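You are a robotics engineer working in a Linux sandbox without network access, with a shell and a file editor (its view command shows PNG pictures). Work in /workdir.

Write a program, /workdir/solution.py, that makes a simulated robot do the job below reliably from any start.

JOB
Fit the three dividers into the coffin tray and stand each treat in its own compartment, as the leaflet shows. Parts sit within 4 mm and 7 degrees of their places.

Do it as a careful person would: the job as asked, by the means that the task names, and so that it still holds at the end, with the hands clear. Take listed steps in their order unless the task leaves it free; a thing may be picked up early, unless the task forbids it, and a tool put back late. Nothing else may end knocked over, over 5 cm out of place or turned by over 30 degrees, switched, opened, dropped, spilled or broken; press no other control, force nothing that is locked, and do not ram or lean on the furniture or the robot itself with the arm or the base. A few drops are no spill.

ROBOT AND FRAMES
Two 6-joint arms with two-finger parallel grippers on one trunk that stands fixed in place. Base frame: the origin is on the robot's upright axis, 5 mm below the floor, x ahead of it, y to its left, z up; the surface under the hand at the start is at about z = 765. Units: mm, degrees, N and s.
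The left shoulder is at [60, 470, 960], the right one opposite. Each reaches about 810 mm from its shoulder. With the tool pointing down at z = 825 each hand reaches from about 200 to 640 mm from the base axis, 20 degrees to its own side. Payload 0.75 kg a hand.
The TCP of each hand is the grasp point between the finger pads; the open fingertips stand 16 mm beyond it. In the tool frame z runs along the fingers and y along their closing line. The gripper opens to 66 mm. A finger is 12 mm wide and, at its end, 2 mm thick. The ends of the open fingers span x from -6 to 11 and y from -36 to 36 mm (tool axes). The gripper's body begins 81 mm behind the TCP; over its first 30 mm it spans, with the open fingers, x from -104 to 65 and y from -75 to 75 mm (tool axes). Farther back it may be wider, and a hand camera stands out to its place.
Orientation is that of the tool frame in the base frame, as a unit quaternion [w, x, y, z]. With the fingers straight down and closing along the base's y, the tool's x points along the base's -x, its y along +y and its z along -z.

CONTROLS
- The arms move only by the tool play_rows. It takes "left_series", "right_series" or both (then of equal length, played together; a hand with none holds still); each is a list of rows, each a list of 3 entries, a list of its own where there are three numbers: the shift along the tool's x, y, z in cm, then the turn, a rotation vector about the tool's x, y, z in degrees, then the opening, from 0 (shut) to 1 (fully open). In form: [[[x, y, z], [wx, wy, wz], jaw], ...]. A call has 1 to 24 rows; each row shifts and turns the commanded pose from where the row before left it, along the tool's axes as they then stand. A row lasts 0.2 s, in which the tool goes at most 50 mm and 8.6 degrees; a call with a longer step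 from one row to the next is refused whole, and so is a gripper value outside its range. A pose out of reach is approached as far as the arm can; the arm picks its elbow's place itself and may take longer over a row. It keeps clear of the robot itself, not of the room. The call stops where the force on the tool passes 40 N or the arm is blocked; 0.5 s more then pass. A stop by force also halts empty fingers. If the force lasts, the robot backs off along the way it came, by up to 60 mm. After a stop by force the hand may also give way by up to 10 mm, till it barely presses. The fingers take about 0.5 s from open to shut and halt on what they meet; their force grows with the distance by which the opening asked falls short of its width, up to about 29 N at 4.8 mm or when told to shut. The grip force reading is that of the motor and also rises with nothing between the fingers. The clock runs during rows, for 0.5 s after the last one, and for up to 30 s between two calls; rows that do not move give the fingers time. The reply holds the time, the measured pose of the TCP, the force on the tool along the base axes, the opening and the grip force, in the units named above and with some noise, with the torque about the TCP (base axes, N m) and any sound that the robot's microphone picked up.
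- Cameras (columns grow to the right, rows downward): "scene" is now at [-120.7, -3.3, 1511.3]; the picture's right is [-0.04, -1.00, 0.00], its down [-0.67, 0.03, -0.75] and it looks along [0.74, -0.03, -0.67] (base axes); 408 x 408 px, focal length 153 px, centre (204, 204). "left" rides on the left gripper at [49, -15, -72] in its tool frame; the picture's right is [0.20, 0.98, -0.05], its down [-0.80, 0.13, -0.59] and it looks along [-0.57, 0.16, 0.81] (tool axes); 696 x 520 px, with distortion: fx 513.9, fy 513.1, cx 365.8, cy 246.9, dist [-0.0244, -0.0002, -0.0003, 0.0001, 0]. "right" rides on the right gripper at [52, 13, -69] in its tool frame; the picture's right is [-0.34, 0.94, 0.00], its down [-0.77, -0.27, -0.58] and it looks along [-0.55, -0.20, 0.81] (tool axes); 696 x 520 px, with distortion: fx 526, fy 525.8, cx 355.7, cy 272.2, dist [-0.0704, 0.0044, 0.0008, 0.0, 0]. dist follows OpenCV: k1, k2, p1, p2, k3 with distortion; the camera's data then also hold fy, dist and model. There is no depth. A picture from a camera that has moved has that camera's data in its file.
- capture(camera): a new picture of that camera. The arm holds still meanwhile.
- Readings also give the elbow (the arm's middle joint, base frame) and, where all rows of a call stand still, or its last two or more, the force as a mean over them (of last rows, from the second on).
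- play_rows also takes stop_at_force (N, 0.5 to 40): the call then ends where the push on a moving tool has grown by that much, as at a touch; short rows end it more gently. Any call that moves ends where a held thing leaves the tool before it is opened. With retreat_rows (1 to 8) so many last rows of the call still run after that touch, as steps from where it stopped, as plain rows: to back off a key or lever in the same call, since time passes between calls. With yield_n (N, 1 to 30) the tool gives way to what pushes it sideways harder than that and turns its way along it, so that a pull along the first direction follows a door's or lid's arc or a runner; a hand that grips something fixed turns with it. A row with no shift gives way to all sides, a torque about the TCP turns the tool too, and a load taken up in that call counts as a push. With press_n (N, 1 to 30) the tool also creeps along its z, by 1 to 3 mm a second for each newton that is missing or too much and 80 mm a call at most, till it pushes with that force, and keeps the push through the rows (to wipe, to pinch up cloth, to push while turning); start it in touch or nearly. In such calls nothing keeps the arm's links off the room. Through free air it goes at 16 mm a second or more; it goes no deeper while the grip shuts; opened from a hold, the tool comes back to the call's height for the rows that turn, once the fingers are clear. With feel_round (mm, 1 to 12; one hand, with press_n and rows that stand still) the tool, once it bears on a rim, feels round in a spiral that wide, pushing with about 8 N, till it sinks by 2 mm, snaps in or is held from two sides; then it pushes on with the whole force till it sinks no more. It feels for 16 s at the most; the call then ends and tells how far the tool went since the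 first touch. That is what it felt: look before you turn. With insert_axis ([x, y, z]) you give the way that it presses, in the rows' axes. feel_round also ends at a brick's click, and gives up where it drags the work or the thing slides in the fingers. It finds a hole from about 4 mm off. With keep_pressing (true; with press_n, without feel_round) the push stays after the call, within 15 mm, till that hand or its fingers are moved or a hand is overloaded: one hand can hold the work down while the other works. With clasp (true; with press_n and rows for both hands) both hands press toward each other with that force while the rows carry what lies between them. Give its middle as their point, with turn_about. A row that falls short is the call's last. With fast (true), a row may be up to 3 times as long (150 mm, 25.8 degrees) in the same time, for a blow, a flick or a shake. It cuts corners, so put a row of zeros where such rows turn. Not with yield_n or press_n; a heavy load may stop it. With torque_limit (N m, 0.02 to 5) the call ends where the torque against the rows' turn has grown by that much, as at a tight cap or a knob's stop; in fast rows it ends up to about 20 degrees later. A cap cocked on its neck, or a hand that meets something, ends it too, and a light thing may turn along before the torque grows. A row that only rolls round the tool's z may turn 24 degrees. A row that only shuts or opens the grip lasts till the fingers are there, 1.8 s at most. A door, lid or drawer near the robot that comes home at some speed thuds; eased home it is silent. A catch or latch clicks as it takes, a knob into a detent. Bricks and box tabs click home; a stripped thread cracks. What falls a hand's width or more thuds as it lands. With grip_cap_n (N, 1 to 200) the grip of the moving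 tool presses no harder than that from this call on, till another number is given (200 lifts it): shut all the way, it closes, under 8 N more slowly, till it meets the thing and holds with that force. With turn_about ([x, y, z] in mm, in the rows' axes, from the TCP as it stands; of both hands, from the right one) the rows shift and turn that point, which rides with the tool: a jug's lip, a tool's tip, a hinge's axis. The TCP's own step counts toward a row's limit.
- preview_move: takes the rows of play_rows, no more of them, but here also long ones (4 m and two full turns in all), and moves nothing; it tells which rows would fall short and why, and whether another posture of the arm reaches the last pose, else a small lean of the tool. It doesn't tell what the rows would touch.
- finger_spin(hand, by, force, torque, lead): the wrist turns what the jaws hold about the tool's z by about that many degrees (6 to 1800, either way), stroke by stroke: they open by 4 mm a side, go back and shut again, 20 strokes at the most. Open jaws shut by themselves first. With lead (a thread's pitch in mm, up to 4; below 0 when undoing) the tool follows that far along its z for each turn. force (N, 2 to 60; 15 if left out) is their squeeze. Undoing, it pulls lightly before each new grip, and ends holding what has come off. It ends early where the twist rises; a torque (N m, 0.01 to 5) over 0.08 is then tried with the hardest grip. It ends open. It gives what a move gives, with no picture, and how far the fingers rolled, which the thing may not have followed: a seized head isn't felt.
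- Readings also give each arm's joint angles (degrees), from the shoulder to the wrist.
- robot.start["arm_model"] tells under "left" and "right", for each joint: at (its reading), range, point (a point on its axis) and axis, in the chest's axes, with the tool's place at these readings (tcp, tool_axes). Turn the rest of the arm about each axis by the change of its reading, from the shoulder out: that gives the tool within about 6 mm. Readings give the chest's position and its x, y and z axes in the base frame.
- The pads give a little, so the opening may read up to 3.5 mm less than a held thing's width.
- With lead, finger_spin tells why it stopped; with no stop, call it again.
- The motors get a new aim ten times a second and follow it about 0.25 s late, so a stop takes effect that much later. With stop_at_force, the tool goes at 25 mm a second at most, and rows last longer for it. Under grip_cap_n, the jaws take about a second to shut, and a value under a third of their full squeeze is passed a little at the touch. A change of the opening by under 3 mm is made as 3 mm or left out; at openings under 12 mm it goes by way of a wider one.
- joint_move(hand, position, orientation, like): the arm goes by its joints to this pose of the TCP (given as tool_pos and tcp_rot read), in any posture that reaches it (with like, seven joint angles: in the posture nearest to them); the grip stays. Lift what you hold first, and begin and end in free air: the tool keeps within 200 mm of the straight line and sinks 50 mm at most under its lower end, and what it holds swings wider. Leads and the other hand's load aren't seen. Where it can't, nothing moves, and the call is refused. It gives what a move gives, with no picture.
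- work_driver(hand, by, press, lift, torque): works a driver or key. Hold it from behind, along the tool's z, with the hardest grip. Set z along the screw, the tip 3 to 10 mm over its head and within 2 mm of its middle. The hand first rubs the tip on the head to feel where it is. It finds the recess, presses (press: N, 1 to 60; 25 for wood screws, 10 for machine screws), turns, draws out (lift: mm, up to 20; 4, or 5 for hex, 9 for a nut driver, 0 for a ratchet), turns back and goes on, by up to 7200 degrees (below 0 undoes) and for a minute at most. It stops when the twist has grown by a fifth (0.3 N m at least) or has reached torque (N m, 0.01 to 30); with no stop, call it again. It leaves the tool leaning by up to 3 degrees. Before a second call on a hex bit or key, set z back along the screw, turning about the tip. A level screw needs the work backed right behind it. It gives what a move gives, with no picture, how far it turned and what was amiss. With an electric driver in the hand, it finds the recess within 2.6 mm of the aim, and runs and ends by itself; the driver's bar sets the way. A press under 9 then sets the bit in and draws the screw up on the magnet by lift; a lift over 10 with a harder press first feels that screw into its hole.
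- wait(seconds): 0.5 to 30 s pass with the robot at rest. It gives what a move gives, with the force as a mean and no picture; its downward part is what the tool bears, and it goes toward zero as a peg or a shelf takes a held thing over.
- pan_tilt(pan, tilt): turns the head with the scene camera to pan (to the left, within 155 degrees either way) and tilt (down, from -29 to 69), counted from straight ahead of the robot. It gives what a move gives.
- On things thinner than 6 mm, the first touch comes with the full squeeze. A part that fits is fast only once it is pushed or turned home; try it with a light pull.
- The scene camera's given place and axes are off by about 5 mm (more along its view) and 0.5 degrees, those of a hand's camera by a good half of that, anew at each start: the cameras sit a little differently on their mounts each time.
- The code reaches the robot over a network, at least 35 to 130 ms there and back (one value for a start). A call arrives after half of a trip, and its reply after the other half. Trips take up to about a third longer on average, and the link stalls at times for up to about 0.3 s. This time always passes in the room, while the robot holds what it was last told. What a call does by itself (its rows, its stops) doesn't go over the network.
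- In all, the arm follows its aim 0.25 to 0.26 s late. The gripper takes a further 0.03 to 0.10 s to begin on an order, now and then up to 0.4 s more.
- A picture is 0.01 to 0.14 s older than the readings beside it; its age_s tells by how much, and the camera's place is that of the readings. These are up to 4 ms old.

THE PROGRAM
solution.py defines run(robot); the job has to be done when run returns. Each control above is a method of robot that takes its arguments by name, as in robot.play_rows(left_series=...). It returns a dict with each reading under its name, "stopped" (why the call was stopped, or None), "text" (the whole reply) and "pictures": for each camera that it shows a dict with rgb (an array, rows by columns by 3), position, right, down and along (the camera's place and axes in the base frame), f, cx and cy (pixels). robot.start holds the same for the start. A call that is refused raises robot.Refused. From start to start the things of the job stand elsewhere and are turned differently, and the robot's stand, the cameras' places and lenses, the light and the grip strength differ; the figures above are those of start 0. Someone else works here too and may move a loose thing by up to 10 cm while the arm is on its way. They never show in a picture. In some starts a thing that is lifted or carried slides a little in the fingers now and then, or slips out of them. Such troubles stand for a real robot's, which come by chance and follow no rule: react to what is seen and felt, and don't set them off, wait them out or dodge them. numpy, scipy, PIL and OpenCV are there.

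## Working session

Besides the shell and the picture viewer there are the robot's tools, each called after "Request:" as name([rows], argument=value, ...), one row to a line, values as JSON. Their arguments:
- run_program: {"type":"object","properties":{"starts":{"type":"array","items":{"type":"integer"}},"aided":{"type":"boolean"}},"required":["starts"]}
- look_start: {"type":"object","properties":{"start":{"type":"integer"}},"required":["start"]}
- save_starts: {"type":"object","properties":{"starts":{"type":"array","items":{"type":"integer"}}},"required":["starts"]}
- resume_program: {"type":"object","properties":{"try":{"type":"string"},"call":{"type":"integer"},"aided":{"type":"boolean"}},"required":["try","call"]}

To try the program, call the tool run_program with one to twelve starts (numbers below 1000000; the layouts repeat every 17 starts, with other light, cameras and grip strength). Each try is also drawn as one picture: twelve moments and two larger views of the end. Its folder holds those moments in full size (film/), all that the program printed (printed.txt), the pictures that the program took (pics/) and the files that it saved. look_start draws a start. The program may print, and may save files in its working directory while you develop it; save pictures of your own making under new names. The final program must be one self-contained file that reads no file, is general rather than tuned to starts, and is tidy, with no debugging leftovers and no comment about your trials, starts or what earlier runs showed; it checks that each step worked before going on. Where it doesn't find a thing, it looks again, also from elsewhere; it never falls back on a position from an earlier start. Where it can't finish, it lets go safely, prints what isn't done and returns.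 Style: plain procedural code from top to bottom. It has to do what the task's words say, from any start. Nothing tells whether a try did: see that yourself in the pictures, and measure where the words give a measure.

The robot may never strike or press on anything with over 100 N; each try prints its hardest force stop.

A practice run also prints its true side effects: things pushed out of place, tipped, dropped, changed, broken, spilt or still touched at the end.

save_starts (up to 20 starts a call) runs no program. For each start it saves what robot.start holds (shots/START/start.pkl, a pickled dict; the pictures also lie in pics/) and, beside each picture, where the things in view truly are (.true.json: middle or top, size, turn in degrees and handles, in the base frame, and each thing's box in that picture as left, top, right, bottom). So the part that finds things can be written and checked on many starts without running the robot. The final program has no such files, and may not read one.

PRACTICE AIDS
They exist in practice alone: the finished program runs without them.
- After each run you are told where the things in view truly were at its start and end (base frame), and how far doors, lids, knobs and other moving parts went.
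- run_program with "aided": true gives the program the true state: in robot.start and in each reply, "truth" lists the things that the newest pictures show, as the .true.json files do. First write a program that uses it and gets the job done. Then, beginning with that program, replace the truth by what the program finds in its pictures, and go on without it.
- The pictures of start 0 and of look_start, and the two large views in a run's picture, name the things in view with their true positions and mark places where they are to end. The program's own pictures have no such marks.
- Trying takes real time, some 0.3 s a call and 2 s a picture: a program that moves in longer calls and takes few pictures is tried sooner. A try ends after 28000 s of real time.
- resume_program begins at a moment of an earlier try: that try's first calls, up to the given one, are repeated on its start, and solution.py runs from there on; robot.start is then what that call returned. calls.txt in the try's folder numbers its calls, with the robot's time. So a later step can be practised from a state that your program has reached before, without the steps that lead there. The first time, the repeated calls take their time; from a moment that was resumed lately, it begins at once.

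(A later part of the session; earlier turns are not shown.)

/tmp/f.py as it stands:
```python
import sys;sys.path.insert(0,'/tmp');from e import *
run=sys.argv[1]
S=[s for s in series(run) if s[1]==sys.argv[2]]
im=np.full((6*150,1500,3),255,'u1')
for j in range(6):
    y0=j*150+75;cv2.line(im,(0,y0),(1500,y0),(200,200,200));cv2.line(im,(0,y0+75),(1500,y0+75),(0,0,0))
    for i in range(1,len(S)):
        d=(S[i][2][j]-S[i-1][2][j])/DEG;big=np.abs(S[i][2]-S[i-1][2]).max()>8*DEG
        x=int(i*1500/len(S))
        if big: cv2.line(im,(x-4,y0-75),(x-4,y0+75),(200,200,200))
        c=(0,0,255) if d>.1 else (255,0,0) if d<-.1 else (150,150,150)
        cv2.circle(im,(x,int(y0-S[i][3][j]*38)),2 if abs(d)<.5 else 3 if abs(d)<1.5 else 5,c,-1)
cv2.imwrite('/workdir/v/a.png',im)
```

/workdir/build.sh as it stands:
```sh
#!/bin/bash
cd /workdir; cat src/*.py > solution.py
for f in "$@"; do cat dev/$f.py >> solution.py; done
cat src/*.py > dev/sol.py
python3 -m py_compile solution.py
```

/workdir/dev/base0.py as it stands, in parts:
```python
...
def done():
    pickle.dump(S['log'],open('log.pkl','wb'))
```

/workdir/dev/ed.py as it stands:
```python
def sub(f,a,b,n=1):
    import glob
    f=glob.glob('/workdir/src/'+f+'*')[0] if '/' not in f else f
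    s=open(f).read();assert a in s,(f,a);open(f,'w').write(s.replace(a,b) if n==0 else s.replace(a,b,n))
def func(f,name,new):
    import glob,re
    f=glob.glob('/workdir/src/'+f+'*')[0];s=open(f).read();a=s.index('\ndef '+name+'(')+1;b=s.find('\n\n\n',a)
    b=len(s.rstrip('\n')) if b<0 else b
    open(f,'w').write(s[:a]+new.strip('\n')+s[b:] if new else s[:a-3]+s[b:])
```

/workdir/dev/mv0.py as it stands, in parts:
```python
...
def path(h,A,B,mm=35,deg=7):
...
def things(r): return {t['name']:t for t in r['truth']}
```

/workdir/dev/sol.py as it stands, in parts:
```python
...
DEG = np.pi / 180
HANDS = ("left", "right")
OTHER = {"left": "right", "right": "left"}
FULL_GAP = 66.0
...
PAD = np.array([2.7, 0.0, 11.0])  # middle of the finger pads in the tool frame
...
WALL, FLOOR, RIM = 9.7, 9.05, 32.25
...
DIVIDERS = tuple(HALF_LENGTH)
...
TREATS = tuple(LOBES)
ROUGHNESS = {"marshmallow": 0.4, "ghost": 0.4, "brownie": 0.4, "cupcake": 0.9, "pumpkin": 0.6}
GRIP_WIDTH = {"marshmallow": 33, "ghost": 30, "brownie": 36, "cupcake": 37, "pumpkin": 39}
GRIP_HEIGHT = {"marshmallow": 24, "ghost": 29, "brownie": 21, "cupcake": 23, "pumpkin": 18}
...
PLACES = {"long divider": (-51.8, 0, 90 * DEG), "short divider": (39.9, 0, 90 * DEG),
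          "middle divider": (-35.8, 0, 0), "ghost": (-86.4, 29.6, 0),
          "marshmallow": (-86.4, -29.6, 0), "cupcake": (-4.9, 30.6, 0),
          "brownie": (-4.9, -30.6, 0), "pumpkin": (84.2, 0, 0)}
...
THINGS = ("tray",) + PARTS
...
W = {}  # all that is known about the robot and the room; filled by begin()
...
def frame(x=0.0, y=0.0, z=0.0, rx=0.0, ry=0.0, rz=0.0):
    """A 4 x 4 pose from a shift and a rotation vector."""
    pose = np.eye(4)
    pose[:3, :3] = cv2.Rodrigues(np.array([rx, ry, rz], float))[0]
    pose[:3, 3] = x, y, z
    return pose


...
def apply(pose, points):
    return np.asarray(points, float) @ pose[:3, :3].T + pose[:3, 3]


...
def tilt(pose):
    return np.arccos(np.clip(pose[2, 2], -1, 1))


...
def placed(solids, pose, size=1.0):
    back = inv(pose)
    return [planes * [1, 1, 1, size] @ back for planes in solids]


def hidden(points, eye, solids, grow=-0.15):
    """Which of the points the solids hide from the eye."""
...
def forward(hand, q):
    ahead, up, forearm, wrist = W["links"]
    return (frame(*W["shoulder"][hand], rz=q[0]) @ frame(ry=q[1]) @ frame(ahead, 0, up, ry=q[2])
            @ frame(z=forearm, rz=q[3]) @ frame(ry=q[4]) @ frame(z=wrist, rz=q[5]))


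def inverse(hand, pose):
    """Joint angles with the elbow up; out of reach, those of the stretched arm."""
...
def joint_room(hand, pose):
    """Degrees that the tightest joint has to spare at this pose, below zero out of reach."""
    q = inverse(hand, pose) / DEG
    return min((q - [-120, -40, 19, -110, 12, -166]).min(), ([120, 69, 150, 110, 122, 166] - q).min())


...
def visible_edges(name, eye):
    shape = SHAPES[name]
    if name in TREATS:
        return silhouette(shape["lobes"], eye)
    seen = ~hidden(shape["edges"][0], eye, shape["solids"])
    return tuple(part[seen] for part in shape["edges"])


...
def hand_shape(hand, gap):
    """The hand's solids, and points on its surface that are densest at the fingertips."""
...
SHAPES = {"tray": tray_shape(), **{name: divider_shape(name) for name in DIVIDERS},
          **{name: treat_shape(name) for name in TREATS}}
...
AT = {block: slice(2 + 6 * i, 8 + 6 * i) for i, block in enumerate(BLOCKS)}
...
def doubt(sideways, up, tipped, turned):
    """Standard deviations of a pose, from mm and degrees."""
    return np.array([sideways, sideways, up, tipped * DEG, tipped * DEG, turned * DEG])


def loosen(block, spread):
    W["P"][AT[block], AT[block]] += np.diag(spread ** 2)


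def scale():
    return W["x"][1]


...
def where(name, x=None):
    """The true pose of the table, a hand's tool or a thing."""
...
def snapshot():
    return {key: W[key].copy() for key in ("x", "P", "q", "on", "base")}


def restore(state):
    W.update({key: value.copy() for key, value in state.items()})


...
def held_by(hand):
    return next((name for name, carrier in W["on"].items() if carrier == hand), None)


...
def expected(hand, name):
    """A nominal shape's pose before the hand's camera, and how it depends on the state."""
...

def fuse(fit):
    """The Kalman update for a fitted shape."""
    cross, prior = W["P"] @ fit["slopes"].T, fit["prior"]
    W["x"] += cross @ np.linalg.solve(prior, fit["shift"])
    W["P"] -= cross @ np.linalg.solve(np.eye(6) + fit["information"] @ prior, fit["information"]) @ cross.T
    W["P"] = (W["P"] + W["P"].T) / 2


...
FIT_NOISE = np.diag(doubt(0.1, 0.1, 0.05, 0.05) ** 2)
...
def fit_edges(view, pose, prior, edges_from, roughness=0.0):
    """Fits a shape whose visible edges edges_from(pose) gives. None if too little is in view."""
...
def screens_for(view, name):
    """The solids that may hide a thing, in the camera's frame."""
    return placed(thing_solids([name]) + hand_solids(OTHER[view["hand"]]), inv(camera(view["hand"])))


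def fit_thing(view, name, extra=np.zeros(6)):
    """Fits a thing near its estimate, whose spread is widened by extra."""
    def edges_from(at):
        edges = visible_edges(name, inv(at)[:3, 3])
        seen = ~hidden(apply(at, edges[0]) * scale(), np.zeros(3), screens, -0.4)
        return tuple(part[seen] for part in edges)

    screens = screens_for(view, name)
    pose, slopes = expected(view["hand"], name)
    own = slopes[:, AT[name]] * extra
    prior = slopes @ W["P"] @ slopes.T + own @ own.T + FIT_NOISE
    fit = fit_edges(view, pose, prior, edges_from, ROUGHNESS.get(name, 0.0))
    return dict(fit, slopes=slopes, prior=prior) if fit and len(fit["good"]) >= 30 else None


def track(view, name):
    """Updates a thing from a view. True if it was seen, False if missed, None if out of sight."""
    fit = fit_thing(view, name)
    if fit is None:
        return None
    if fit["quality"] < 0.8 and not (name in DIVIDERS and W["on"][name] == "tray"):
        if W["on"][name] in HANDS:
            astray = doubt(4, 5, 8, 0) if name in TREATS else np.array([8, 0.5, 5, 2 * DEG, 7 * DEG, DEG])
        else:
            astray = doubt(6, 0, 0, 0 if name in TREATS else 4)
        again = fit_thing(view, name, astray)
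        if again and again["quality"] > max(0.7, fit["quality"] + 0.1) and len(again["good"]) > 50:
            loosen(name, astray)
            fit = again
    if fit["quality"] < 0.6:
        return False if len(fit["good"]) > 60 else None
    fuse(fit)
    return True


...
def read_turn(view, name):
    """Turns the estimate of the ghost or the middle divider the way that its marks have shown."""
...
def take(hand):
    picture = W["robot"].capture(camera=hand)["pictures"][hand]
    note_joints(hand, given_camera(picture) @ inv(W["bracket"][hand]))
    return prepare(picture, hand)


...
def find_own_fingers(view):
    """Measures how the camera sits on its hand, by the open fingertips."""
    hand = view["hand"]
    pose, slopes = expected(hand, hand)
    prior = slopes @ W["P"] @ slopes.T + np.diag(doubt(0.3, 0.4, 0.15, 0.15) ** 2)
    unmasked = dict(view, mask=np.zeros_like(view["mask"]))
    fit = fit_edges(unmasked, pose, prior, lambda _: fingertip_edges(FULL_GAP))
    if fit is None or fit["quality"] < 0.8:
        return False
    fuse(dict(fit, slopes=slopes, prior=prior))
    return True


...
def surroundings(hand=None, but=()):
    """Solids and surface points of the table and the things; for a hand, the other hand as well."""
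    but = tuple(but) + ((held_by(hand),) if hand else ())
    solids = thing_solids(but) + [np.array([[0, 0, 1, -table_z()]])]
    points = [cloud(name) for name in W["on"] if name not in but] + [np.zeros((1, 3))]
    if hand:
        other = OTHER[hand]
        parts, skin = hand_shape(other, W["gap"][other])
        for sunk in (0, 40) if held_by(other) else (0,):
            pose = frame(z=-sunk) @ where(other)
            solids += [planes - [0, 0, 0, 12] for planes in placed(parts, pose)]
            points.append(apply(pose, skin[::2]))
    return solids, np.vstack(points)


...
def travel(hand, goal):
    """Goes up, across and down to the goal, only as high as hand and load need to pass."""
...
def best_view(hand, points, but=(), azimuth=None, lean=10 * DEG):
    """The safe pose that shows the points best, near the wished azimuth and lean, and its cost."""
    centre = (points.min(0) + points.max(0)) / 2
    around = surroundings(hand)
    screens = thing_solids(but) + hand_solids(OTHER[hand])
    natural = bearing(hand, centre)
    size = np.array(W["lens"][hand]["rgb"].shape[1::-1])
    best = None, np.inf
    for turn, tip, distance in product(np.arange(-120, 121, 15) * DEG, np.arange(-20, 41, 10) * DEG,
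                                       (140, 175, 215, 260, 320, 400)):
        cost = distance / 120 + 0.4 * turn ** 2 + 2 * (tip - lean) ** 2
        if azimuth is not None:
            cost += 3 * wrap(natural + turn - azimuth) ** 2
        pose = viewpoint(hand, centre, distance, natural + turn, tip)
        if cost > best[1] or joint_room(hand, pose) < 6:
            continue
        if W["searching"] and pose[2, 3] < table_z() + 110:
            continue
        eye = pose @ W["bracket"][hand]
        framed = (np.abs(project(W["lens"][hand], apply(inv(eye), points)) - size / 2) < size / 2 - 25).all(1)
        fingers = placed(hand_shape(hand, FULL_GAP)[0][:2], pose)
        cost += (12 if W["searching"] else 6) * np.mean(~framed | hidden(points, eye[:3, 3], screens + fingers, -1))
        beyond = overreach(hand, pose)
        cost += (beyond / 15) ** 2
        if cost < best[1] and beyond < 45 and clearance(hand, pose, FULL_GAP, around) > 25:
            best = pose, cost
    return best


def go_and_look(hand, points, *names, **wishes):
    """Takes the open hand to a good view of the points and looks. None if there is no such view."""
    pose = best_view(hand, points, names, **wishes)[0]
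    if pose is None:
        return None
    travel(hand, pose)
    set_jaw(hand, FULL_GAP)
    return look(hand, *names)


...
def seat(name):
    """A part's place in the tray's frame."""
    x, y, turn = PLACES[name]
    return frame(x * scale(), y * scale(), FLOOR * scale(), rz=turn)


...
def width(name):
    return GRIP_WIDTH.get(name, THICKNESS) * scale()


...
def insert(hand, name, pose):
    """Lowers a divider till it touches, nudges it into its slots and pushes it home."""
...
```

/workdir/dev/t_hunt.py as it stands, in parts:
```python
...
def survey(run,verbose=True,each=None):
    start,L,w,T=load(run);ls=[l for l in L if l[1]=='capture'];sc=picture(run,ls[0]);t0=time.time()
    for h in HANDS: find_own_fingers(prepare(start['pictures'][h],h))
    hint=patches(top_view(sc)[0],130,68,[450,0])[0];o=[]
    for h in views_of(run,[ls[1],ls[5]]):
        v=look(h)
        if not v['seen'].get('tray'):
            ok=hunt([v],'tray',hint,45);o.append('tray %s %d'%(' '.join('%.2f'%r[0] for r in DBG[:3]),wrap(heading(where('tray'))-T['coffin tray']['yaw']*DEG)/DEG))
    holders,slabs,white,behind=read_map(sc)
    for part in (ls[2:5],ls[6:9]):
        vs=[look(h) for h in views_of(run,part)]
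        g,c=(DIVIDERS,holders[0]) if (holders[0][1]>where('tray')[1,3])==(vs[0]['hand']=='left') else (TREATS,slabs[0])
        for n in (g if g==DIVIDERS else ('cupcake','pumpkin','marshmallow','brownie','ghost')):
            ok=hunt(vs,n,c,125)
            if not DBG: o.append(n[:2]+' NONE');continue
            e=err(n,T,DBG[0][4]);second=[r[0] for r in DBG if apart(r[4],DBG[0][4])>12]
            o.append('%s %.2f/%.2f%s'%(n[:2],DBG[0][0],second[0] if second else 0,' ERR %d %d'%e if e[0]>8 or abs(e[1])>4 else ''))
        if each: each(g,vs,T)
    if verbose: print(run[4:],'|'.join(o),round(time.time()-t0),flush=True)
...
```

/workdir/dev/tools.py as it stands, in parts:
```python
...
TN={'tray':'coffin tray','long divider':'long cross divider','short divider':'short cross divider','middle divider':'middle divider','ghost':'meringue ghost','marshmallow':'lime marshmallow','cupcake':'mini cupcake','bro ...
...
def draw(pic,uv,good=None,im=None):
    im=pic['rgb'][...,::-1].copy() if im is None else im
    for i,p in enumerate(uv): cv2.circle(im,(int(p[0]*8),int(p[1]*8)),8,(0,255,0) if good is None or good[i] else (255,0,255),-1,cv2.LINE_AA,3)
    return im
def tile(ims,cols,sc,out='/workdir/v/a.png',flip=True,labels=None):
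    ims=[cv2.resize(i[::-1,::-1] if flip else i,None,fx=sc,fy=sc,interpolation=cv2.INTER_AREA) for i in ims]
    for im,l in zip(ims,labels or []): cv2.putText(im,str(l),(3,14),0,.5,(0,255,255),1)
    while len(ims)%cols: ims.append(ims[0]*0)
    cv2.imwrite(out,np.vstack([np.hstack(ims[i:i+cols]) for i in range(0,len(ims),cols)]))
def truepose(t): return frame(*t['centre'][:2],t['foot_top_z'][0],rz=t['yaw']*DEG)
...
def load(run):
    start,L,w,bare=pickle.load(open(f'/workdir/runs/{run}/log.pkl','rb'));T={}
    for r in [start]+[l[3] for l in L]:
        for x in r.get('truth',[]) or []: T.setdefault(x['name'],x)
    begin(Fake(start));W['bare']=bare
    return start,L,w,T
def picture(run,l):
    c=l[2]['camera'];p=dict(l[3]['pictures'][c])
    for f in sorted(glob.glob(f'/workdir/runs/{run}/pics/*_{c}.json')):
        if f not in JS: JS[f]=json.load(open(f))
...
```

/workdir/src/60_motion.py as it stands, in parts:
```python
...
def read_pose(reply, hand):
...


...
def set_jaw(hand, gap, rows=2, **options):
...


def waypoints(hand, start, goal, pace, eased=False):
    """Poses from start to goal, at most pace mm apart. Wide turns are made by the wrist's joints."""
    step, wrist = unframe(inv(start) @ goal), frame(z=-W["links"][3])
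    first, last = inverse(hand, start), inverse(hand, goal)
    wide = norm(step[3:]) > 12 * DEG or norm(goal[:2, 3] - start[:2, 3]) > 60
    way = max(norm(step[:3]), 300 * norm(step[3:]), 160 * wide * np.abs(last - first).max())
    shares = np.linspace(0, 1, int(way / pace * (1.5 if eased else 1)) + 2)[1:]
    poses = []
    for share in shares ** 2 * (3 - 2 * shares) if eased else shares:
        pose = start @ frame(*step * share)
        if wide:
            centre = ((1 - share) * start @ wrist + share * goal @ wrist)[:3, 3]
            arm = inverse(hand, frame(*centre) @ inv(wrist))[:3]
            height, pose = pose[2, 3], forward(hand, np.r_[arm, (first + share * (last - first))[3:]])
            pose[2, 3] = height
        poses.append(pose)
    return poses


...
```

View /workdir/v/a.png

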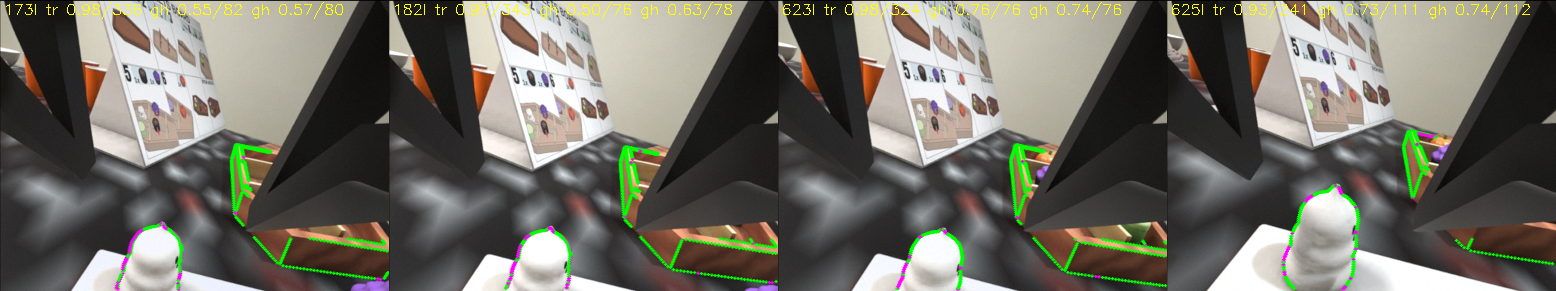

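```bash
cd /workdir && cat > dev/path.py <<'E'
import sys;sys.path.insert(0,'/workdir/dev')
from tools import *
np.set_printoptions(precision=1)
run,name,a,b=sys.argv[1],[n for n in THINGS if n.startswith(sys.argv[2])][0],int(sys.argv[3]),int(sys.argv[4])
start,L,w,T=load(run)
W.update([l for l in L if l[4] and l[0]<=a][-1][4])
for l in L:
    if a<=l[0]<=b and l[1]=='play_rows':
        h='left' if 'left_series' in l[2] else 'right';W['q'][h]=inverse(h,read_pose(l[3],h));r=inv(where('tray')@seat(name))@where(h)
        print(l[0],h[0],len(l[2][h+'_series']),apply(r,PAD),'y',r[:3,1],'jaw %.1f gap'%(66*l[2][h+'_series'][0][2]),l[3][h+'_opening'],l[3][h+'_finger_force'],W['q'][h]/DEG)
E
python3 dev/path.py 012_start35 mar 278 285;python3 dev/path.py 012_start38 bro 456 463; python3 dev/path.py 012_start35 cup 364 371
```

```text
278 r 2 [-10.6 -14.1  32.2] y [-0.9  0.5 -0. ] jaw 0.0 gap 24.9 3.9 [ 62.2  39.5  87.2 -45.   52.3  99.5]
279 r 2 [ -9.3 -14.9  31. ] y [-0.9  0.5 -0. ] jaw 0.0 gap 24.8 3.8 [ 62.1  39.7  87.2 -44.9  52.5  99.4]
280 r 2 [ -9.1 -14.5  30. ] y [-0.9  0.5 -0. ] jaw 0.0 gap 24.9 3.9 [ 62.1  39.8  87.2 -45.   52.5  99.3]
281 r 4 [-10.4 -14.2  26. ] y [-0.9  0.5 -0. ] jaw 0.0 gap 24.9 4.0 [ 62.1  40.3  87.1 -45.2  51.9  99.6]
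282 r 3 [ -9.7 -14.5  26. ] y [-0.9  0.5 -0. ] jaw 37.4 gap 37.9 0.0 [ 62.1  40.4  87.1 -45.2  52.2  99.7]
283 r 9 [-14.2 -22.4  63.6] y [-0.9  0.5 -0. ] jaw 37.4 gap 37.9 0.0 [ 63.1  35.8  87.1 -42.5  56.1  96. ]
284 r 6 [-23.1 -37.2  98.3] y [-0.9  0.5 -0. ] jaw 37.4 gap 37.9 0.0 [ 65.1  31.8  86.7 -40.2  60.9  93.8]
285 r 2 [-24.7 -35.9 101. ] y [-0.9  0.5 -0. ] jaw 66.0 gap 65.9 0.1 [ 65.1  31.5  86.7 -40.2  60.4  93.7]
456 r 2 [ 3.3 -5.8 28.4] y [-1.  -0.2  0.1] jaw 0.0 gap 29.4 5.6 [35.5 51.9 55.3  8.1 68.1 20.3]
457 r 2 [ 2.3 -4.7 28. ] y [-1.  -0.3  0.1] jaw 0.0 gap 29.4 4.5 [35.5 52.4 54.3  8.  68.8 20.2]
458 r 2 [ 2.5 -4.7 27.5] y [-1.  -0.3  0.1] jaw 0.0 gap 29.4 4.3 [35.5 52.3 54.6  8.1 68.4 20.1]
459 r 4 [ 3.4 -6.  23.9] y [-1.  -0.3  0.1] jaw 0.0 gap 29.4 4.5 [35.5 52.5 55.   8.  68.1 20.2]
460 r 3 [ 3.5 -5.3 23.1] y [-1.  -0.3  0.1] jaw 41.9 gap 41.4 0.1 [35.5 52.5 55.1  7.9 67.8 20.1]
461 r 9 [ 6.2 -7.9 59. ] y [-1.  -0.3  0.1] jaw 41.9 gap 41.4 0.0 [35.3 49.2 54.4  8.  72.1 20.1]
462 r 6 [ 10.8 -10.6  93.7] y [-1.  -0.3  0.1] jaw 41.9 gap 41.4 0.1 [35.1 46.5 52.8  7.9 76.9 20.6]
463 r 2 [10.7 -9.8 95.4] y [-1.  -0.3  0.1] jaw 66.0 gap 65.9 0.0 [35.  46.4 52.5  7.9 77.1 20.6]
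365 r 5 [-2.5 -3.7 34. ] y [-1. -0.  0.] jaw 0.0 gap 30.0 4.2 [ 41.9  34.9  93.7 -22.2  25.3  39. ]
366 r 2 [-1.3 -5.3 31.2] y [-1. -0.  0.] jaw 0.0 gap 30.0 4.3 [ 41.9  35.   94.1 -22.8  25.1  39.7]
367 r 4 [-0.9 -6.7 25.3] y [-1.  0.  0.] jaw 0.0 gap 30.0 4.6 [ 41.9  35.7  94.  -22.6  25.2  39.7]
368 r 3 [-1.5 -7.3 25.2] y [-1.  0.  0.] jaw 41.2 gap 40.9 0.1 [ 41.9  35.7  94.  -21.9  25.2  39.6]
369 r 9 [ -1.7 -13.4  65.9] y [-1.  0.  0.] jaw 41.2 gap 40.9 0.0 [ 42.1  30.   95.1 -19.   28.9  36.5]
370 r 6 [ -1.7 -27.4 105.4] y [-1.  0.  0.] jaw 41.2 gap 40.9 0.0 [ 42.8  23.9  96.8 -17.2  33.3  34.7]
371 r 2 [ -1.7 -28.3 105.1] y [-1.  0.  0.] jaw 66.0 gap 65.9 0.2 [ 42.8  23.8  96.9 -16.9  33.3  34.7]
```

```bash
cd /workdir && cat > /tmp/e.py <<'E'
import sys;sys.path.insert(0,'/workdir/dev')
from ed import *
func('40','fit_thing','''
def fit_thing(view, name):
    """Fits a thing near its estimate, and updates the estimate if the fit is good."""
    def edges_from(at):
        edges = visible_edges(name, inv(at)[:3, 3])
        seen = ~hidden(apply(at, edges[0]) * scale(), np.zeros(3), screens, -0.4)
        return tuple(part[seen] for part in edges)

    screens = screens_for(view, name)
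    pose, slopes = expected(view["hand"], name)
    prior = slopes @ W["P"] @ slopes.T + FIT_NOISE
    fit = fit_edges(view, pose, prior, edges_from, ROUGHNESS.get(name, 0.0))
    if fit is None or len(fit["good"]) < 30:
        return None
    if fit["quality"] > 0.6:
        fuse(slopes, prior, fit)
    return fit


def fit_views(views, name):
    """Fits a thing in these views; tells for each edge point in sight whether it was seen."""
    fits = [fit_thing(view, name) for view in views]
    return np.array([good for fit in fits if fit for good in fit["good"]])


def allow_slide(name, way, turn):
    """Widens a held part's estimate by a slide between the pads, in mm and degrees."""
    tool = inv(where(name)) @ where(W["on"][name]) @ frame(*PAD)
    x, y, z, pad = tool[:3].T
    slides = np.array([np.r_[way * x, 0, 0, 0], np.r_[way * z, 0, 0, 0], turn * DEG * np.r_[np.cross(pad, y), y]])
    W["P"][AT[name], AT[name]] += slides.T @ slides
''')
func('40','track','''
def track(views, name):
    """Updates a thing from the views. True if it was seen, False if missed, None if unclear."""
    before = snapshot()
    good = fit_views(views, name)
    if len(good) == 0:
        return None
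    if good.mean() < 0.75 and not (name in DIVIDERS and W["on"][name] == "tray"):
        steady = snapshot()
        restore(before)
        if W["on"][name] in HANDS:
            allow_slide(name, 5, 8)
        else:
            loosen(name, doubt(6, 0, 0, 0 if name in TREATS else 4))
        again = fit_views(views, name)
        if len(again) > 50 and again.mean() > max(0.7, good.mean() + 0.15):
            good = again
        else:
            restore(steady)
    if good.mean() > 0.6:
        return True
    return False if good.mean() < 0.45 and len(good) > 60 else None
''')
func('40','look','''
def look(hands, *names):
    """Takes pictures and updates the tray and the named things. Gives the views and what was seen."""
    views = [take(hand) for hand in hands]
    seen = {name: track(views, name) for name in dict.fromkeys(("tray",) + names) if name in W["on"]}
    for view, name in product(views, W["votes"]):
        if seen.get(name):
            read_turn(view, name)
    return views, seen
''')
sub('40','fuse(dict(fit, slopes=slopes, prior=prior))','fuse(slopes, prior, fit)')
sub('30','''def fuse(fit):
    """The Kalman update for a fitted shape."""
    cross, prior = W["P"] @ fit["slopes"].T, fit["prior"]
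''','''def fuse(slopes, prior, fit):
    """The Kalman update for a shape that was fitted under this prior."""
    cross = W["P"] @ slopes.T
''')
sub('55','track(view, name)','track([view], name)')
E
python3 /tmp/e.py; ./build.sh; cat > dev/t_held.py <<'E'
import sys;sys.path.insert(0,'/workdir/dev')
from tools import *
np.set_printoptions(precision=1)
of=sol.fit_thing;fits=[];ims=[];labs=[]
def ft(v,n):
    f=of(v,n)
    if n!='tray': fits.append((v,f))
    return f
sol.fit_thing=ft
for run in sys.argv[1:]:
    start,L,w,T=load(run);C=[l for l in L if l[1]=='capture'];i=0;cur=None;done=set()
    while i<len(C)-1:
        l=C[i];held=[n for n in TREATS if l[4]['on'].get(n) in HANDS]
        for x in l[3].get('truth',[]): T[x['name']]=x
        if not held or held[0] in done:
            if cur: done.add(cur)
            cur=None;i+=1;continue
        name=held[0];pair=C[i:i+2];i+=2
        if cur!=name: W.update(pickle.loads(pickle.dumps(l[4])));cur=name
        for x in pair[1][3].get('truth',[]): T[x['name']]=x
        P={q[2]['camera']:picture(run,q) for q in pair};W['robot'].capture=lambda camera:{'pictures':P};W['gap']=l[4]['gap'];h=W['on'][name];fits.clear()
        vs,seen=look((OTHER[h],h),name)
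        t=T[TN[name]];s=T['coffin tray']['size'][0]/269;x,y,_=PLACES[name];S=truepose(T['coffin tray'])@frame(x*s,y*s,FLOOR*s);m=SHAPES[name]['middle']*s
        tr=apply(inv(S),t['centre'])-m;E=inv(where('tray')@seat(name))@where(name);e=apply(E,m)-m
        print(run[-2:],name[:3],e-tr,t['tilt'],round(tilt(E)/DEG),*['%.2f/%d'%(f['quality'],len(f['good'])) if f else '-' for v,f in fits],end=' | ' if tr[2]>30 else '\n')
        v,f=fits[1]
        if f and f['quality']<.7 and len(ims)<12: ims.append(draw(v,f['uv'],f['good']));labs.append(run[-2:]+name)
tile(ims,4,.56,labels=labs)
E
python3 dev/t_held.py 012_start3{5,6,7,8,9}
```

```text
35 mar [-0.4  1.1  0.9] 1 2 0.87/83 0.54/82 0.87/83 0.50/82 | 35 mar [-0.6  1.1  1.5] 1 1 0.69/80 0.60/52 0.77/82 0.63/54
35 cup [ 1.7 -0.3 -0.4] 0 1 0.92/87 0.80/97 | 35 cup [ 1.7 -0.3 -0.5] 2 0 0.80/85 0.76/82
35 bro [-1.3 -2.7 -0.6] 0 1 0.61/75 0.77/74 0.60/78 0.53/74 | 35 bro [-1.7 -3.  -0.3] 1 2 0.65/71 0.56/75 0.66/73 0.70/74
35 pum [ 0.5 -0.5 -0.6] 1 3 0.77/88 0.75/91 | 35 pum [ 0.4 -0.9 -0.8] 3 3 0.79/94 0.79/90
35 gho [-0.  -0.9 -1.3] 2 2 0.79/125 0.72/107 | 35 gho [ 0.4 -1.1 -0.5] 2 1 0.81/89 0.69/106 0.81/88 0.69/108
36 gho [ 0.3 -0.9 -1.2] 1 2 0.83/96 0.83/106 | 36 gho [ 0.2 -0.3 -0.9] 3 1 0.81/62 0.77/74
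36 mar [ 0.1 -0.4  0.3] 0 1 0.90/81 0.58/84 0.90/81 0.58/85 | 36 mar [-0.8  0.1  0.3] 1 0 0.93/74 0.69/84
36 cup [ 0.4  0.3 -0.5] 0 1 0.73/100 0.80/83 | 36 cup [ 0.6 -0.1 -0.4] 1 1 0.73/98 0.83/84
36 bro [-3.   1.6 -2. ] 6 1 0.65/78 0.69/80 0.58/78 0.90/87 | 36 bro [-2.9  1.4 -2.8] 4 10 0.52/77 0.70/81 0.71/75 0.69/83
36 bro [ 0.7  2.5 -1.7] 2 9 0.50/102 0.70/81 0.70/100 0.66/87 | 36 bro [ 0.3  2.4 -2. ] 4 11 0.55/100 0.65/81 0.48/101 0.85/87
36 pum [-0.5  0.7 -1.4] 0 2 0.59/74 0.69/84 0.65/68 0.60/82 | 36 pum [ 0.1 -0.5 -1.8] 3 0 0.44/62 0.62/84 0.43/61 0.86/79
37 gho [ 0.5  0.4 -1. ] 0 1 0.72/103 0.86/97 | 37 gho [ 0.4  1.6 -0.7] 5 6 0.72/101 0.73/79 0.77/102 0.74/80
37 mar [-1.1  1.3  0.1] 0 1 0.68/98 0.65/71 0.68/85 0.38/78 | 37 mar [-0.8  1.4 -0.1] 0 1 0.76/49 0.49/70 0.67/48 0.64/70
37 cup [0.5 0.6 0.6] 1 1 0.87/92 0.95/85 | 37 cup [-0.1  1.   0.1] 1 1 0.72/69 0.94/84
37 bro [-0.5  0.3  0.4] 1 1 0.59/94 0.71/84 0.65/97 0.69/83 | 37 bro [-1.2 -0.3  0.9] 2 1 0.68/100 0.69/83 0.68/100 0.64/83
37 pum [ 0.7  0.5 -2.7] 1 1 0.57/98 0.78/79 0.79/87 0.55/76 | 37 pum [ 0.6 -0.6 -2.1] 2 2 0.63/78 0.85/78 0.65/78 0.87/78
38 gho [-1.4 -0.3 -1. ] 1 0 0.86/92 0.87/108 | 38 gho [-0.7 -0.2 -0.8] 1 1 0.87/90 0.75/77
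38 mar [ 1.   0.2 -0. ] 1 1 0.85/82 0.80/81 | 38 mar [0.7 0.3 0.4] 1 1 0.79/76 0.84/81
38 cup [1.4 0.9 0.3] 1 1 0.97/77 0.89/95 | 38 cup [0.9 0.8 0.4] 1 0 0.86/70 0.92/85
38 bro [ 1.6 -1.1 -0.5] 0 3 0.70/83 0.74/81 0.66/83 0.70/79 | 38 bro [ 1.3 -0.4 -0.5] 2 1 0.67/61 0.65/81 0.64/76 0.74/72
38 pum [ 0.5  0.6 -1.2] 0 2 0.84/81 0.67/75 | 38 pum [ 0.1 -0.1 -1.4] 3 1 0.65/68 0.84/75 0.71/70 0.84/75
39 gho [-0.3 -0.3 -1.7] 1 2 0.84/115 0.91/105 | 39 gho [-0.3 -0.3 -1.3] 2 0 0.77/61 0.81/90
39 mar [-1.1  0.1  1.2] 1 3 0.86/80 0.63/70 | 39 mar [-1.  -0.2  0.5] 10 12 0.96/82 0.63/70
39 cup [ 0.6 -1.1  0.3] 1 3 0.72/96 0.88/86 | 39 cup [ 1.8 -1.4  0.4] 2 0 0.57/93 0.84/83 0.73/93 0.54/92
39 bro [ 2.9 -1.2  1.2] 0 2 0.69/84 0.59/76 0.70/94 0.64/77 | 39 bro [ 2.3 -1.2  1.1] 3 4 0.42/83 0.58/76 0.51/83 0.69/84
39 pum [ 0.6  0.4 -0.3] 0 2 0.73/90 0.83/89 | 39 pum [ 0.1  0.5 -0.2] 2 1 0.64/88 0.74/89 0.76/86 0.80/88
```

View /workdir/v/a.png

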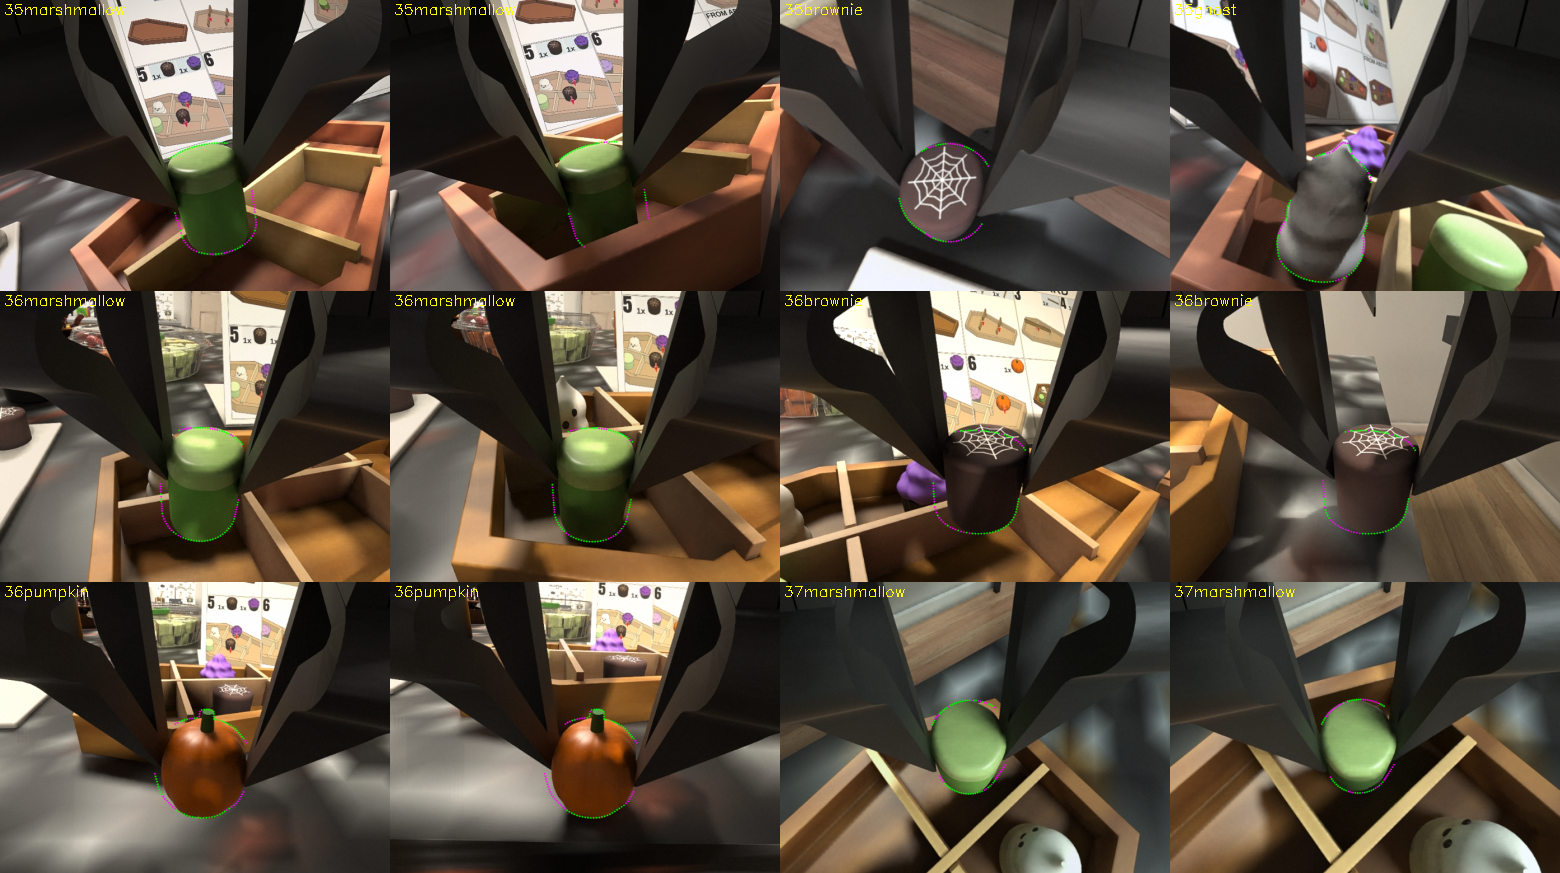

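```bash
cd /workdir && cat > /tmp/e.py <<'E'
import sys;sys.path.insert(0,'/workdir/dev')
from ed import *
sub('40','''def fit_thing(view, name):
    """Fits a thing near its estimate, and updates the estimate if the fit is good."""
    def edges_from(at):
        edges = visible_edges(name, inv(at)[:3, 3])
        seen = ~hidden(apply(at, edges[0]) * scale(), np.zeros(3), screens, -0.4)
        return tuple(part[seen] for part in edges)

    screens = screens_for(view, name)
''','''def squashing(name):
    """The map that squashes a treat's shape as the fingers that hold it do."""
    hand = W["on"][name]
    if name not in TREATS or hand not in HANDS:
        return np.eye(4)
    axes = inv(where(name)) @ where(hand)
    axes[:3, 3] = SHAPES[name]["middle"]
    thin = np.clip((W["gap"][hand] + SQ[0]) / width(name), 0.7, 1)
    return axes @ np.diag([thin ** -SQ[1], thin, thin ** -SQ[2], 1]) @ inv(axes)
SQ=[1,0,0]

def fit_thing(view, name):
    """Fits a thing near its estimate, and updates the estimate if the fit is good."""
    def edges_from(at):
        points, directions, numbers = visible_edges(name, inv(at @ squash)[:3, 3])
        points = apply(squash, points)
        seen = ~hidden(apply(at, points) * scale(), np.zeros(3), screens, -0.4)
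        return points[seen], directions[seen] @ squash[:3, :3].T, numbers[seen]

    screens, squash = screens_for(view, name), squashing(name)
''')
E
python3 /tmp/e.py; ./build.sh; cat > /tmp/sq.py <<'E'
import sys;sys.path.insert(0,'/workdir/dev')
from tools import *
R={};G=[(c,k,k) for c in (-1,0,1,2,3,9) for k in (0,.15,.3,.5)]
for run in sys.argv[1:]:
    start,L,w,T=load(run);C=[l for l in L if l[1]=='capture'];done=set()
    for i,l in enumerate(C):
        held=[n for n in TREATS if l[4]['on'].get(n) in HANDS]
        if not held or held[0] in done: continue
        name=held[0];done.add(name);W.update(pickle.loads(pickle.dumps(l[4])))
        P={q[2]['camera']:picture(run,q) for q in C[i:i+2]};W['robot'].capture=lambda camera:{'pictures':P};h=W['on'][name]
        vs,seen=look((OTHER[h],h));st=snapshot();q=[]
        for g in G:
            restore(st);sol.SQ[:]=g;q.append(fit_views(vs,name).mean())
        R.setdefault(name,[]).append(q)
for n in R: print(n,np.mean(R[n],0).reshape(6,4).T.round(2).tolist())
E
python3 /tmp/sq.py 012_start3{5,6,7,8,9}
```

```text
marshmallow [[0.84, 0.91, 0.95, 0.89, 0.82, 0.75], [0.8, 0.83, 0.94, 0.89, 0.83, 0.74], [0.71, 0.75, 0.82, 0.78, 0.77, 0.74], [0.64, 0.7, 0.73, 0.73, 0.7, 0.76]]
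cupcake [[0.87, 0.9, 0.93, 0.94, 0.91, 0.85], [0.86, 0.91, 0.93, 0.93, 0.9, 0.85], [0.83, 0.87, 0.92, 0.92, 0.89, 0.83], [0.73, 0.77, 0.85, 0.88, 0.87, 0.83]]
brownie [[0.86, 0.88, 0.83, 0.78, 0.73, 0.66], [0.85, 0.89, 0.83, 0.77, 0.72, 0.65], [0.82, 0.89, 0.85, 0.8, 0.72, 0.65], [0.73, 0.79, 0.79, 0.77, 0.7, 0.66]]
pumpkin [[0.79, 0.88, 0.9, 0.95, 0.94, 0.71], [0.8, 0.81, 0.87, 0.93, 0.91, 0.73], [0.7, 0.76, 0.81, 0.86, 0.85, 0.72], [0.74, 0.75, 0.8, 0.81, 0.82, 0.73]]
ghost [[0.77, 0.82, 0.83, 0.82, 0.83, 0.83], [0.76, 0.82, 0.82, 0.83, 0.82, 0.83], [0.76, 0.8, 0.82, 0.83, 0.82, 0.82], [0.73, 0.81, 0.83, 0.82, 0.82, 0.82]]
```

```bash
cd /workdir && cat > /tmp/e.py <<'E'
import sys;sys.path.insert(0,'/workdir/dev')
from ed import *
sub('40','''    thin = np.clip((W["gap"][hand] + SQ[0]) / width(name), 0.7, 1)
    return axes @ np.diag([thin ** -SQ[1], thin, thin ** -SQ[2], 1]) @ inv(axes)
SQ=[1,0,0]
''','''    return axes @ np.diag([1, np.clip((W["gap"][hand] + 1.2) / width(name), 0.7, 1), 1, 1]) @ inv(axes)

''')
sub('40','if name not in TREATS or hand not in HANDS:','if name not in TREATS or name == "ghost" or hand not in HANDS:')
sub('40',"squashes a treat's","squashes a soft treat's")
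sub('00','"brownie": 36, "cupcake": 37, "pumpkin": 39','"brownie": 37, "cupcake": 37, "pumpkin": 38')
E
python3 /tmp/e.py; ./build.sh; cat > dev/stops.py <<'E'
import sys;sys.path.insert(0,'/workdir/dev')
from tools import *
np.set_printoptions(precision=0)
for run in sys.argv[1:]:
    start,L,w,T=load(run);n=0
    for l in L:
        t=l[3].get('text','')
        if 'would meet' in t and n<7:
            n+=1;h='left' if 'left_series' in l[2] else 'right';p={k:read_pose(l[3],k) for k in HANDS}
            pts={k:apply(p[k],hand_shape(k,l[3][k+'_opening'])[1]) for k in HANDS}
            print(run[-2:],l[0],h[0],t[t.find('would meet')+15:][:9],inverse(h,p[h])/DEG,p[h][:3,3],'other',inverse(OTHER[h],p[OTHER[h]])/DEG,p[OTHER[h]][:3,3],'hand gap',round(norm(pts['left'][:,None]-pts['right'],axis=2).min()))
E
python3 dev/stops.py 012_start3{4,5,9}; python3 dev/show.py 012_start34 mid .56 4 216r 229r 232r 270 | tail -3; python3 dev/path.py 012_start34 mid 217 225 | cut -c1-100
```

```text
34 240 l robot's b [ 33. -30. 153. -20.  74.  72.] [180. 470. 904.] other [  1. -27. 127.  -1.  80.   3.] [ 271. -473. 1002.] hand gap 838
34 274 l robot's b [ 32. -18. 151. -26.  72. 108.] [201. 460. 892.] other [  1. -27. 127.  -1.  80.   3.] [ 271. -473. 1002.] hand gap 820
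34 277 l robot's b [ 32. -18. 151. -26.  72. 108.] [201. 460. 892.] other [  1. -27. 127.  -1.  80.   3.] [ 271. -473. 1002.] hand gap 820
34 280 l robot's b [ 32. -18. 151. -26.  72. 108.] [201. 460. 892.] other [  1. -27. 127.  -1.  80.   3.] [ 271. -473. 1002.] hand gap 820
34 283 l robot's b [ 25. -20. 153. -24.  71. 102.] [185. 445. 888.] other [  1. -27. 127.  -1.  80.   3.] [ 271. -473. 1002.] hand gap 796
34 319 l robot's b [ 33. -19. 151. -26.  71. 111.] [200. 462. 892.] other [  1. -27. 127.  -1.  80.   3.] [ 271. -473. 1002.] hand gap 820
34 322 l robot's b [ 33. -19. 151. -26.  71. 111.] [200. 462. 892.] other [  1. -27. 127.  -1.  80.   3.] [ 271. -473. 1002.] hand gap 820
35 319 r other arm [52. 45. 61. -9. 78. 34.] [408. -70. 854.] other [-76.  45.  38.  20.  89. -60.] [263. -75. 985.] hand gap 49
35 323 r other arm [52. 45. 61. -9. 79. 34.] [408. -70. 856.] other [-76.  45.  38.  20.  89. -60.] [263. -75. 985.] hand gap 48
35 324 r other arm [52. 45. 61. -9. 79. 34.] [408. -70. 856.] other [-76.  45.  38.  20.  89. -60.] [263. -75. 985.] hand gap 48
35 699 r other arm [47. 46. 57. -5. 70. 27.] [464. -58. 866.] other [-68.  33.  59.  17.  77. -45.] [315. -23. 982.] hand gap 27
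39 191 l other arm [-51.  48.  55.  15.  68. -50.] [466.  41. 856.] other [ 74.  36.  60. -27.  76.  76.] [296.  37. 956.] hand gap 33
217 l 2 [-260.8   36.3   49.8] y [-0.8  0.6  0. ] jaw 20.9 gap 21.3 0.0 [-17.   14.6 117.1   3.4  47
218 l 7 [-259.9   36.8   17.6] y [-0.8  0.6  0. ] jaw 20.9 gap 21.3 0.0 [-16.9  19.1 118.2   3.1  41
219 l 2 [-259.5   35.4   17.7] y [-0.8  0.6 -0. ] jaw 20.9 gap 21.3 0.1 [-17.   19.2 118.1   2.7  42
220 l 4 [-259.7   35.7   17.7] y [-0.8  0.6 -0. ] jaw 0.0 gap 3.9 26.0 [-17.   19.1 118.2   2.9  41.
221 l 5 [-260.6   33.6   41.6] y [-0.8  0.6  0. ] jaw 0.0 gap 3.9 26.3 [-17.   15.4 118.    3.1  45.
222 l 24 [-260.    32.6   69.4] y [-0.8  0.6  0. ] jaw 0.0 gap 0.0 18.5 [-17.3  12.1 116.1   3.2  51
223 l 6 [-260.    32.6   69.4] y [-0.8  0.6  0. ] jaw 0.0 gap 0.0 19.1 [-17.3  12.1 116.1   3.2  51.
224 l 9 [-260.2   32.6  107.1] y [-0.8  0.6  0. ] jaw 0.0 gap 0.0 19.3 [-17.4   8.  113.4   3.4  58.
225 l 6 [-259.4   33.   143.8] y [-0.8  0.6  0. ] jaw 0.0 gap 0.0 19.2 [-17.5   4.8 109.8   3.4  64.Traceback (most recent call last):
  File "/workdir/dev/show.py", line 14, in <module>
    W['robot'].capture=lambda camera:{'pictures':{h:p}};fits.clear();v=look(h,name)
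                                                                       ~~~~^^^^^^^^
  File "/workdir/dev/sol.py", line 729, in look
    views = [take(hand) for hand in hands]
             ~~~~^^^^^^
  File "/workdir/dev/sol.py", line 722, in take
    picture = W["robot"].capture(camera=hand)["pictures"][hand]
              ~~~~~~~~~~~~~~~~~~~~~~~~~~~~~~~~~~~~~~~~~~~^^^^^^
KeyError: 'l'
```

View /workdir/v/a.png

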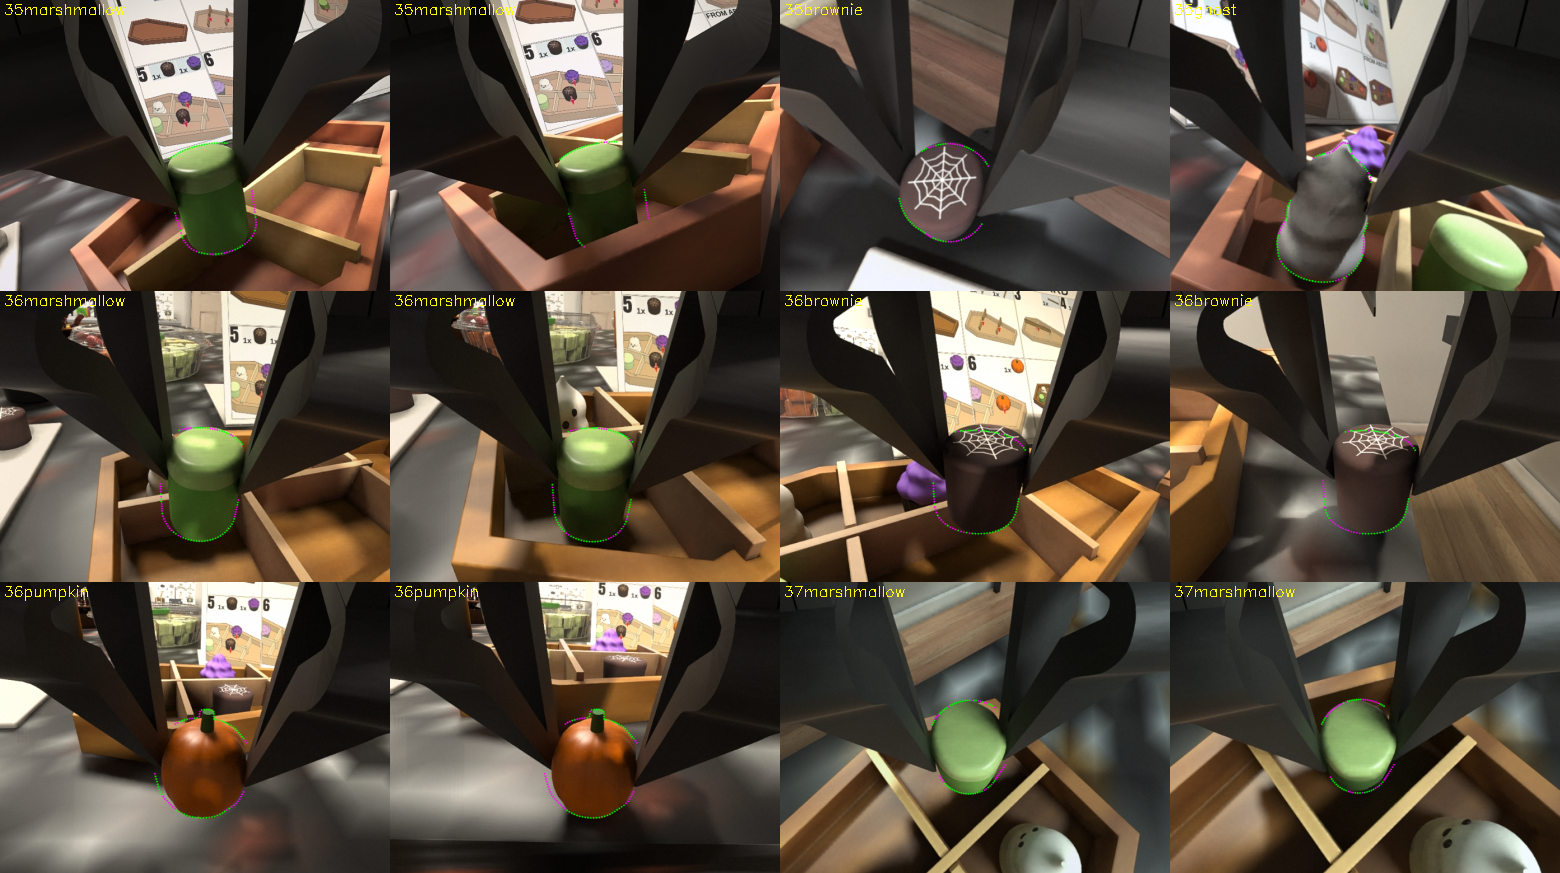

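```bash
cd /workdir && cat > /tmp/e.py <<'E'
import sys;sys.path.insert(0,'/workdir/dev')
from ed import *
sub('/workdir/dev/show.py','look(h,name)','look([h],name)')
sub('/workdir/dev/t_hunt.py','''v=look(h)
        if not v['seen'].get('tray'):''','''(v,),seen=look([h])
        if not seen.get('tray'):''')
sub('/workdir/dev/t_hunt.py','[look(h) for','[look([h])[0][0] for')
sub('10','[120, 69, 150,','[120, 69, 142,')
func('65','go_and_look','''
def go_and_look(hand, points, *names, **wishes):
    """Takes the open hand to a good view of the points, if there is one, and looks."""
    go_to_view(hand, points, names, **wishes)
    return look([hand], *names)
''')
sub('65','def go_and_look','''def go_to_view(hand, points, names, **wishes):
    pose = best_view(hand, points, names, **wishes)
    if pose is not None:
        travel(hand, pose)
    set_jaw(hand, FULL_GAP)


def go_and_look''')
sub('65',', near the wished azimuth and lean, and its cost."""',', near the wished azimuth and lean."""')
sub('65','''            best = pose, cost
    return best''','''            best = pose, cost
    return best[0]''')
sub('65','''        for sunk in (0, 40) if held_by(other) else (0,):
            pose = frame(z=-sunk) @ where(other)
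            solids += [planes - [0, 0, 0, 12] for planes in placed(parts, pose)]''','''        for up, back in ((0, 0), (-40, 0), (0, 45)) if held_by(other) else ((0, 0),):
            pose = frame(z=up) @ where(other) @ frame(z=-back)
            solids += [planes - [0, 0, 0, 35] for planes in placed(parts, pose)]''')
sub('60','''            centre = ((1 - share) * start @ wrist + share * goal @ wrist)[:3, 3]
            arm = inverse(hand, frame(*centre) @ inv(wrist))[:3]
            height, pose = pose[2, 3], forward(hand, np.r_[arm, (first + share * (last - first))[3:]])
''','''            q = first + share * (last - first)
            centre = ((1 - share) * start @ wrist + share * goal @ wrist)[:3, 3]
            arm = inverse(hand, frame(*centre) @ inv(wrist))
            q[:3] += (arm - q)[:3] * np.clip((135 * DEG - arm[2]) / (20 * DEG), 0, 1)
            height, pose = pose[2, 3], forward(hand, q)
''')
E
python3 /tmp/e.py; ./build.sh; python3 dev/show.py 012_start34 mid .56 4 216r 229r 232r 270 110 116 119 135 138 149 166 190 | tail -3
```

```text
(no output)
```

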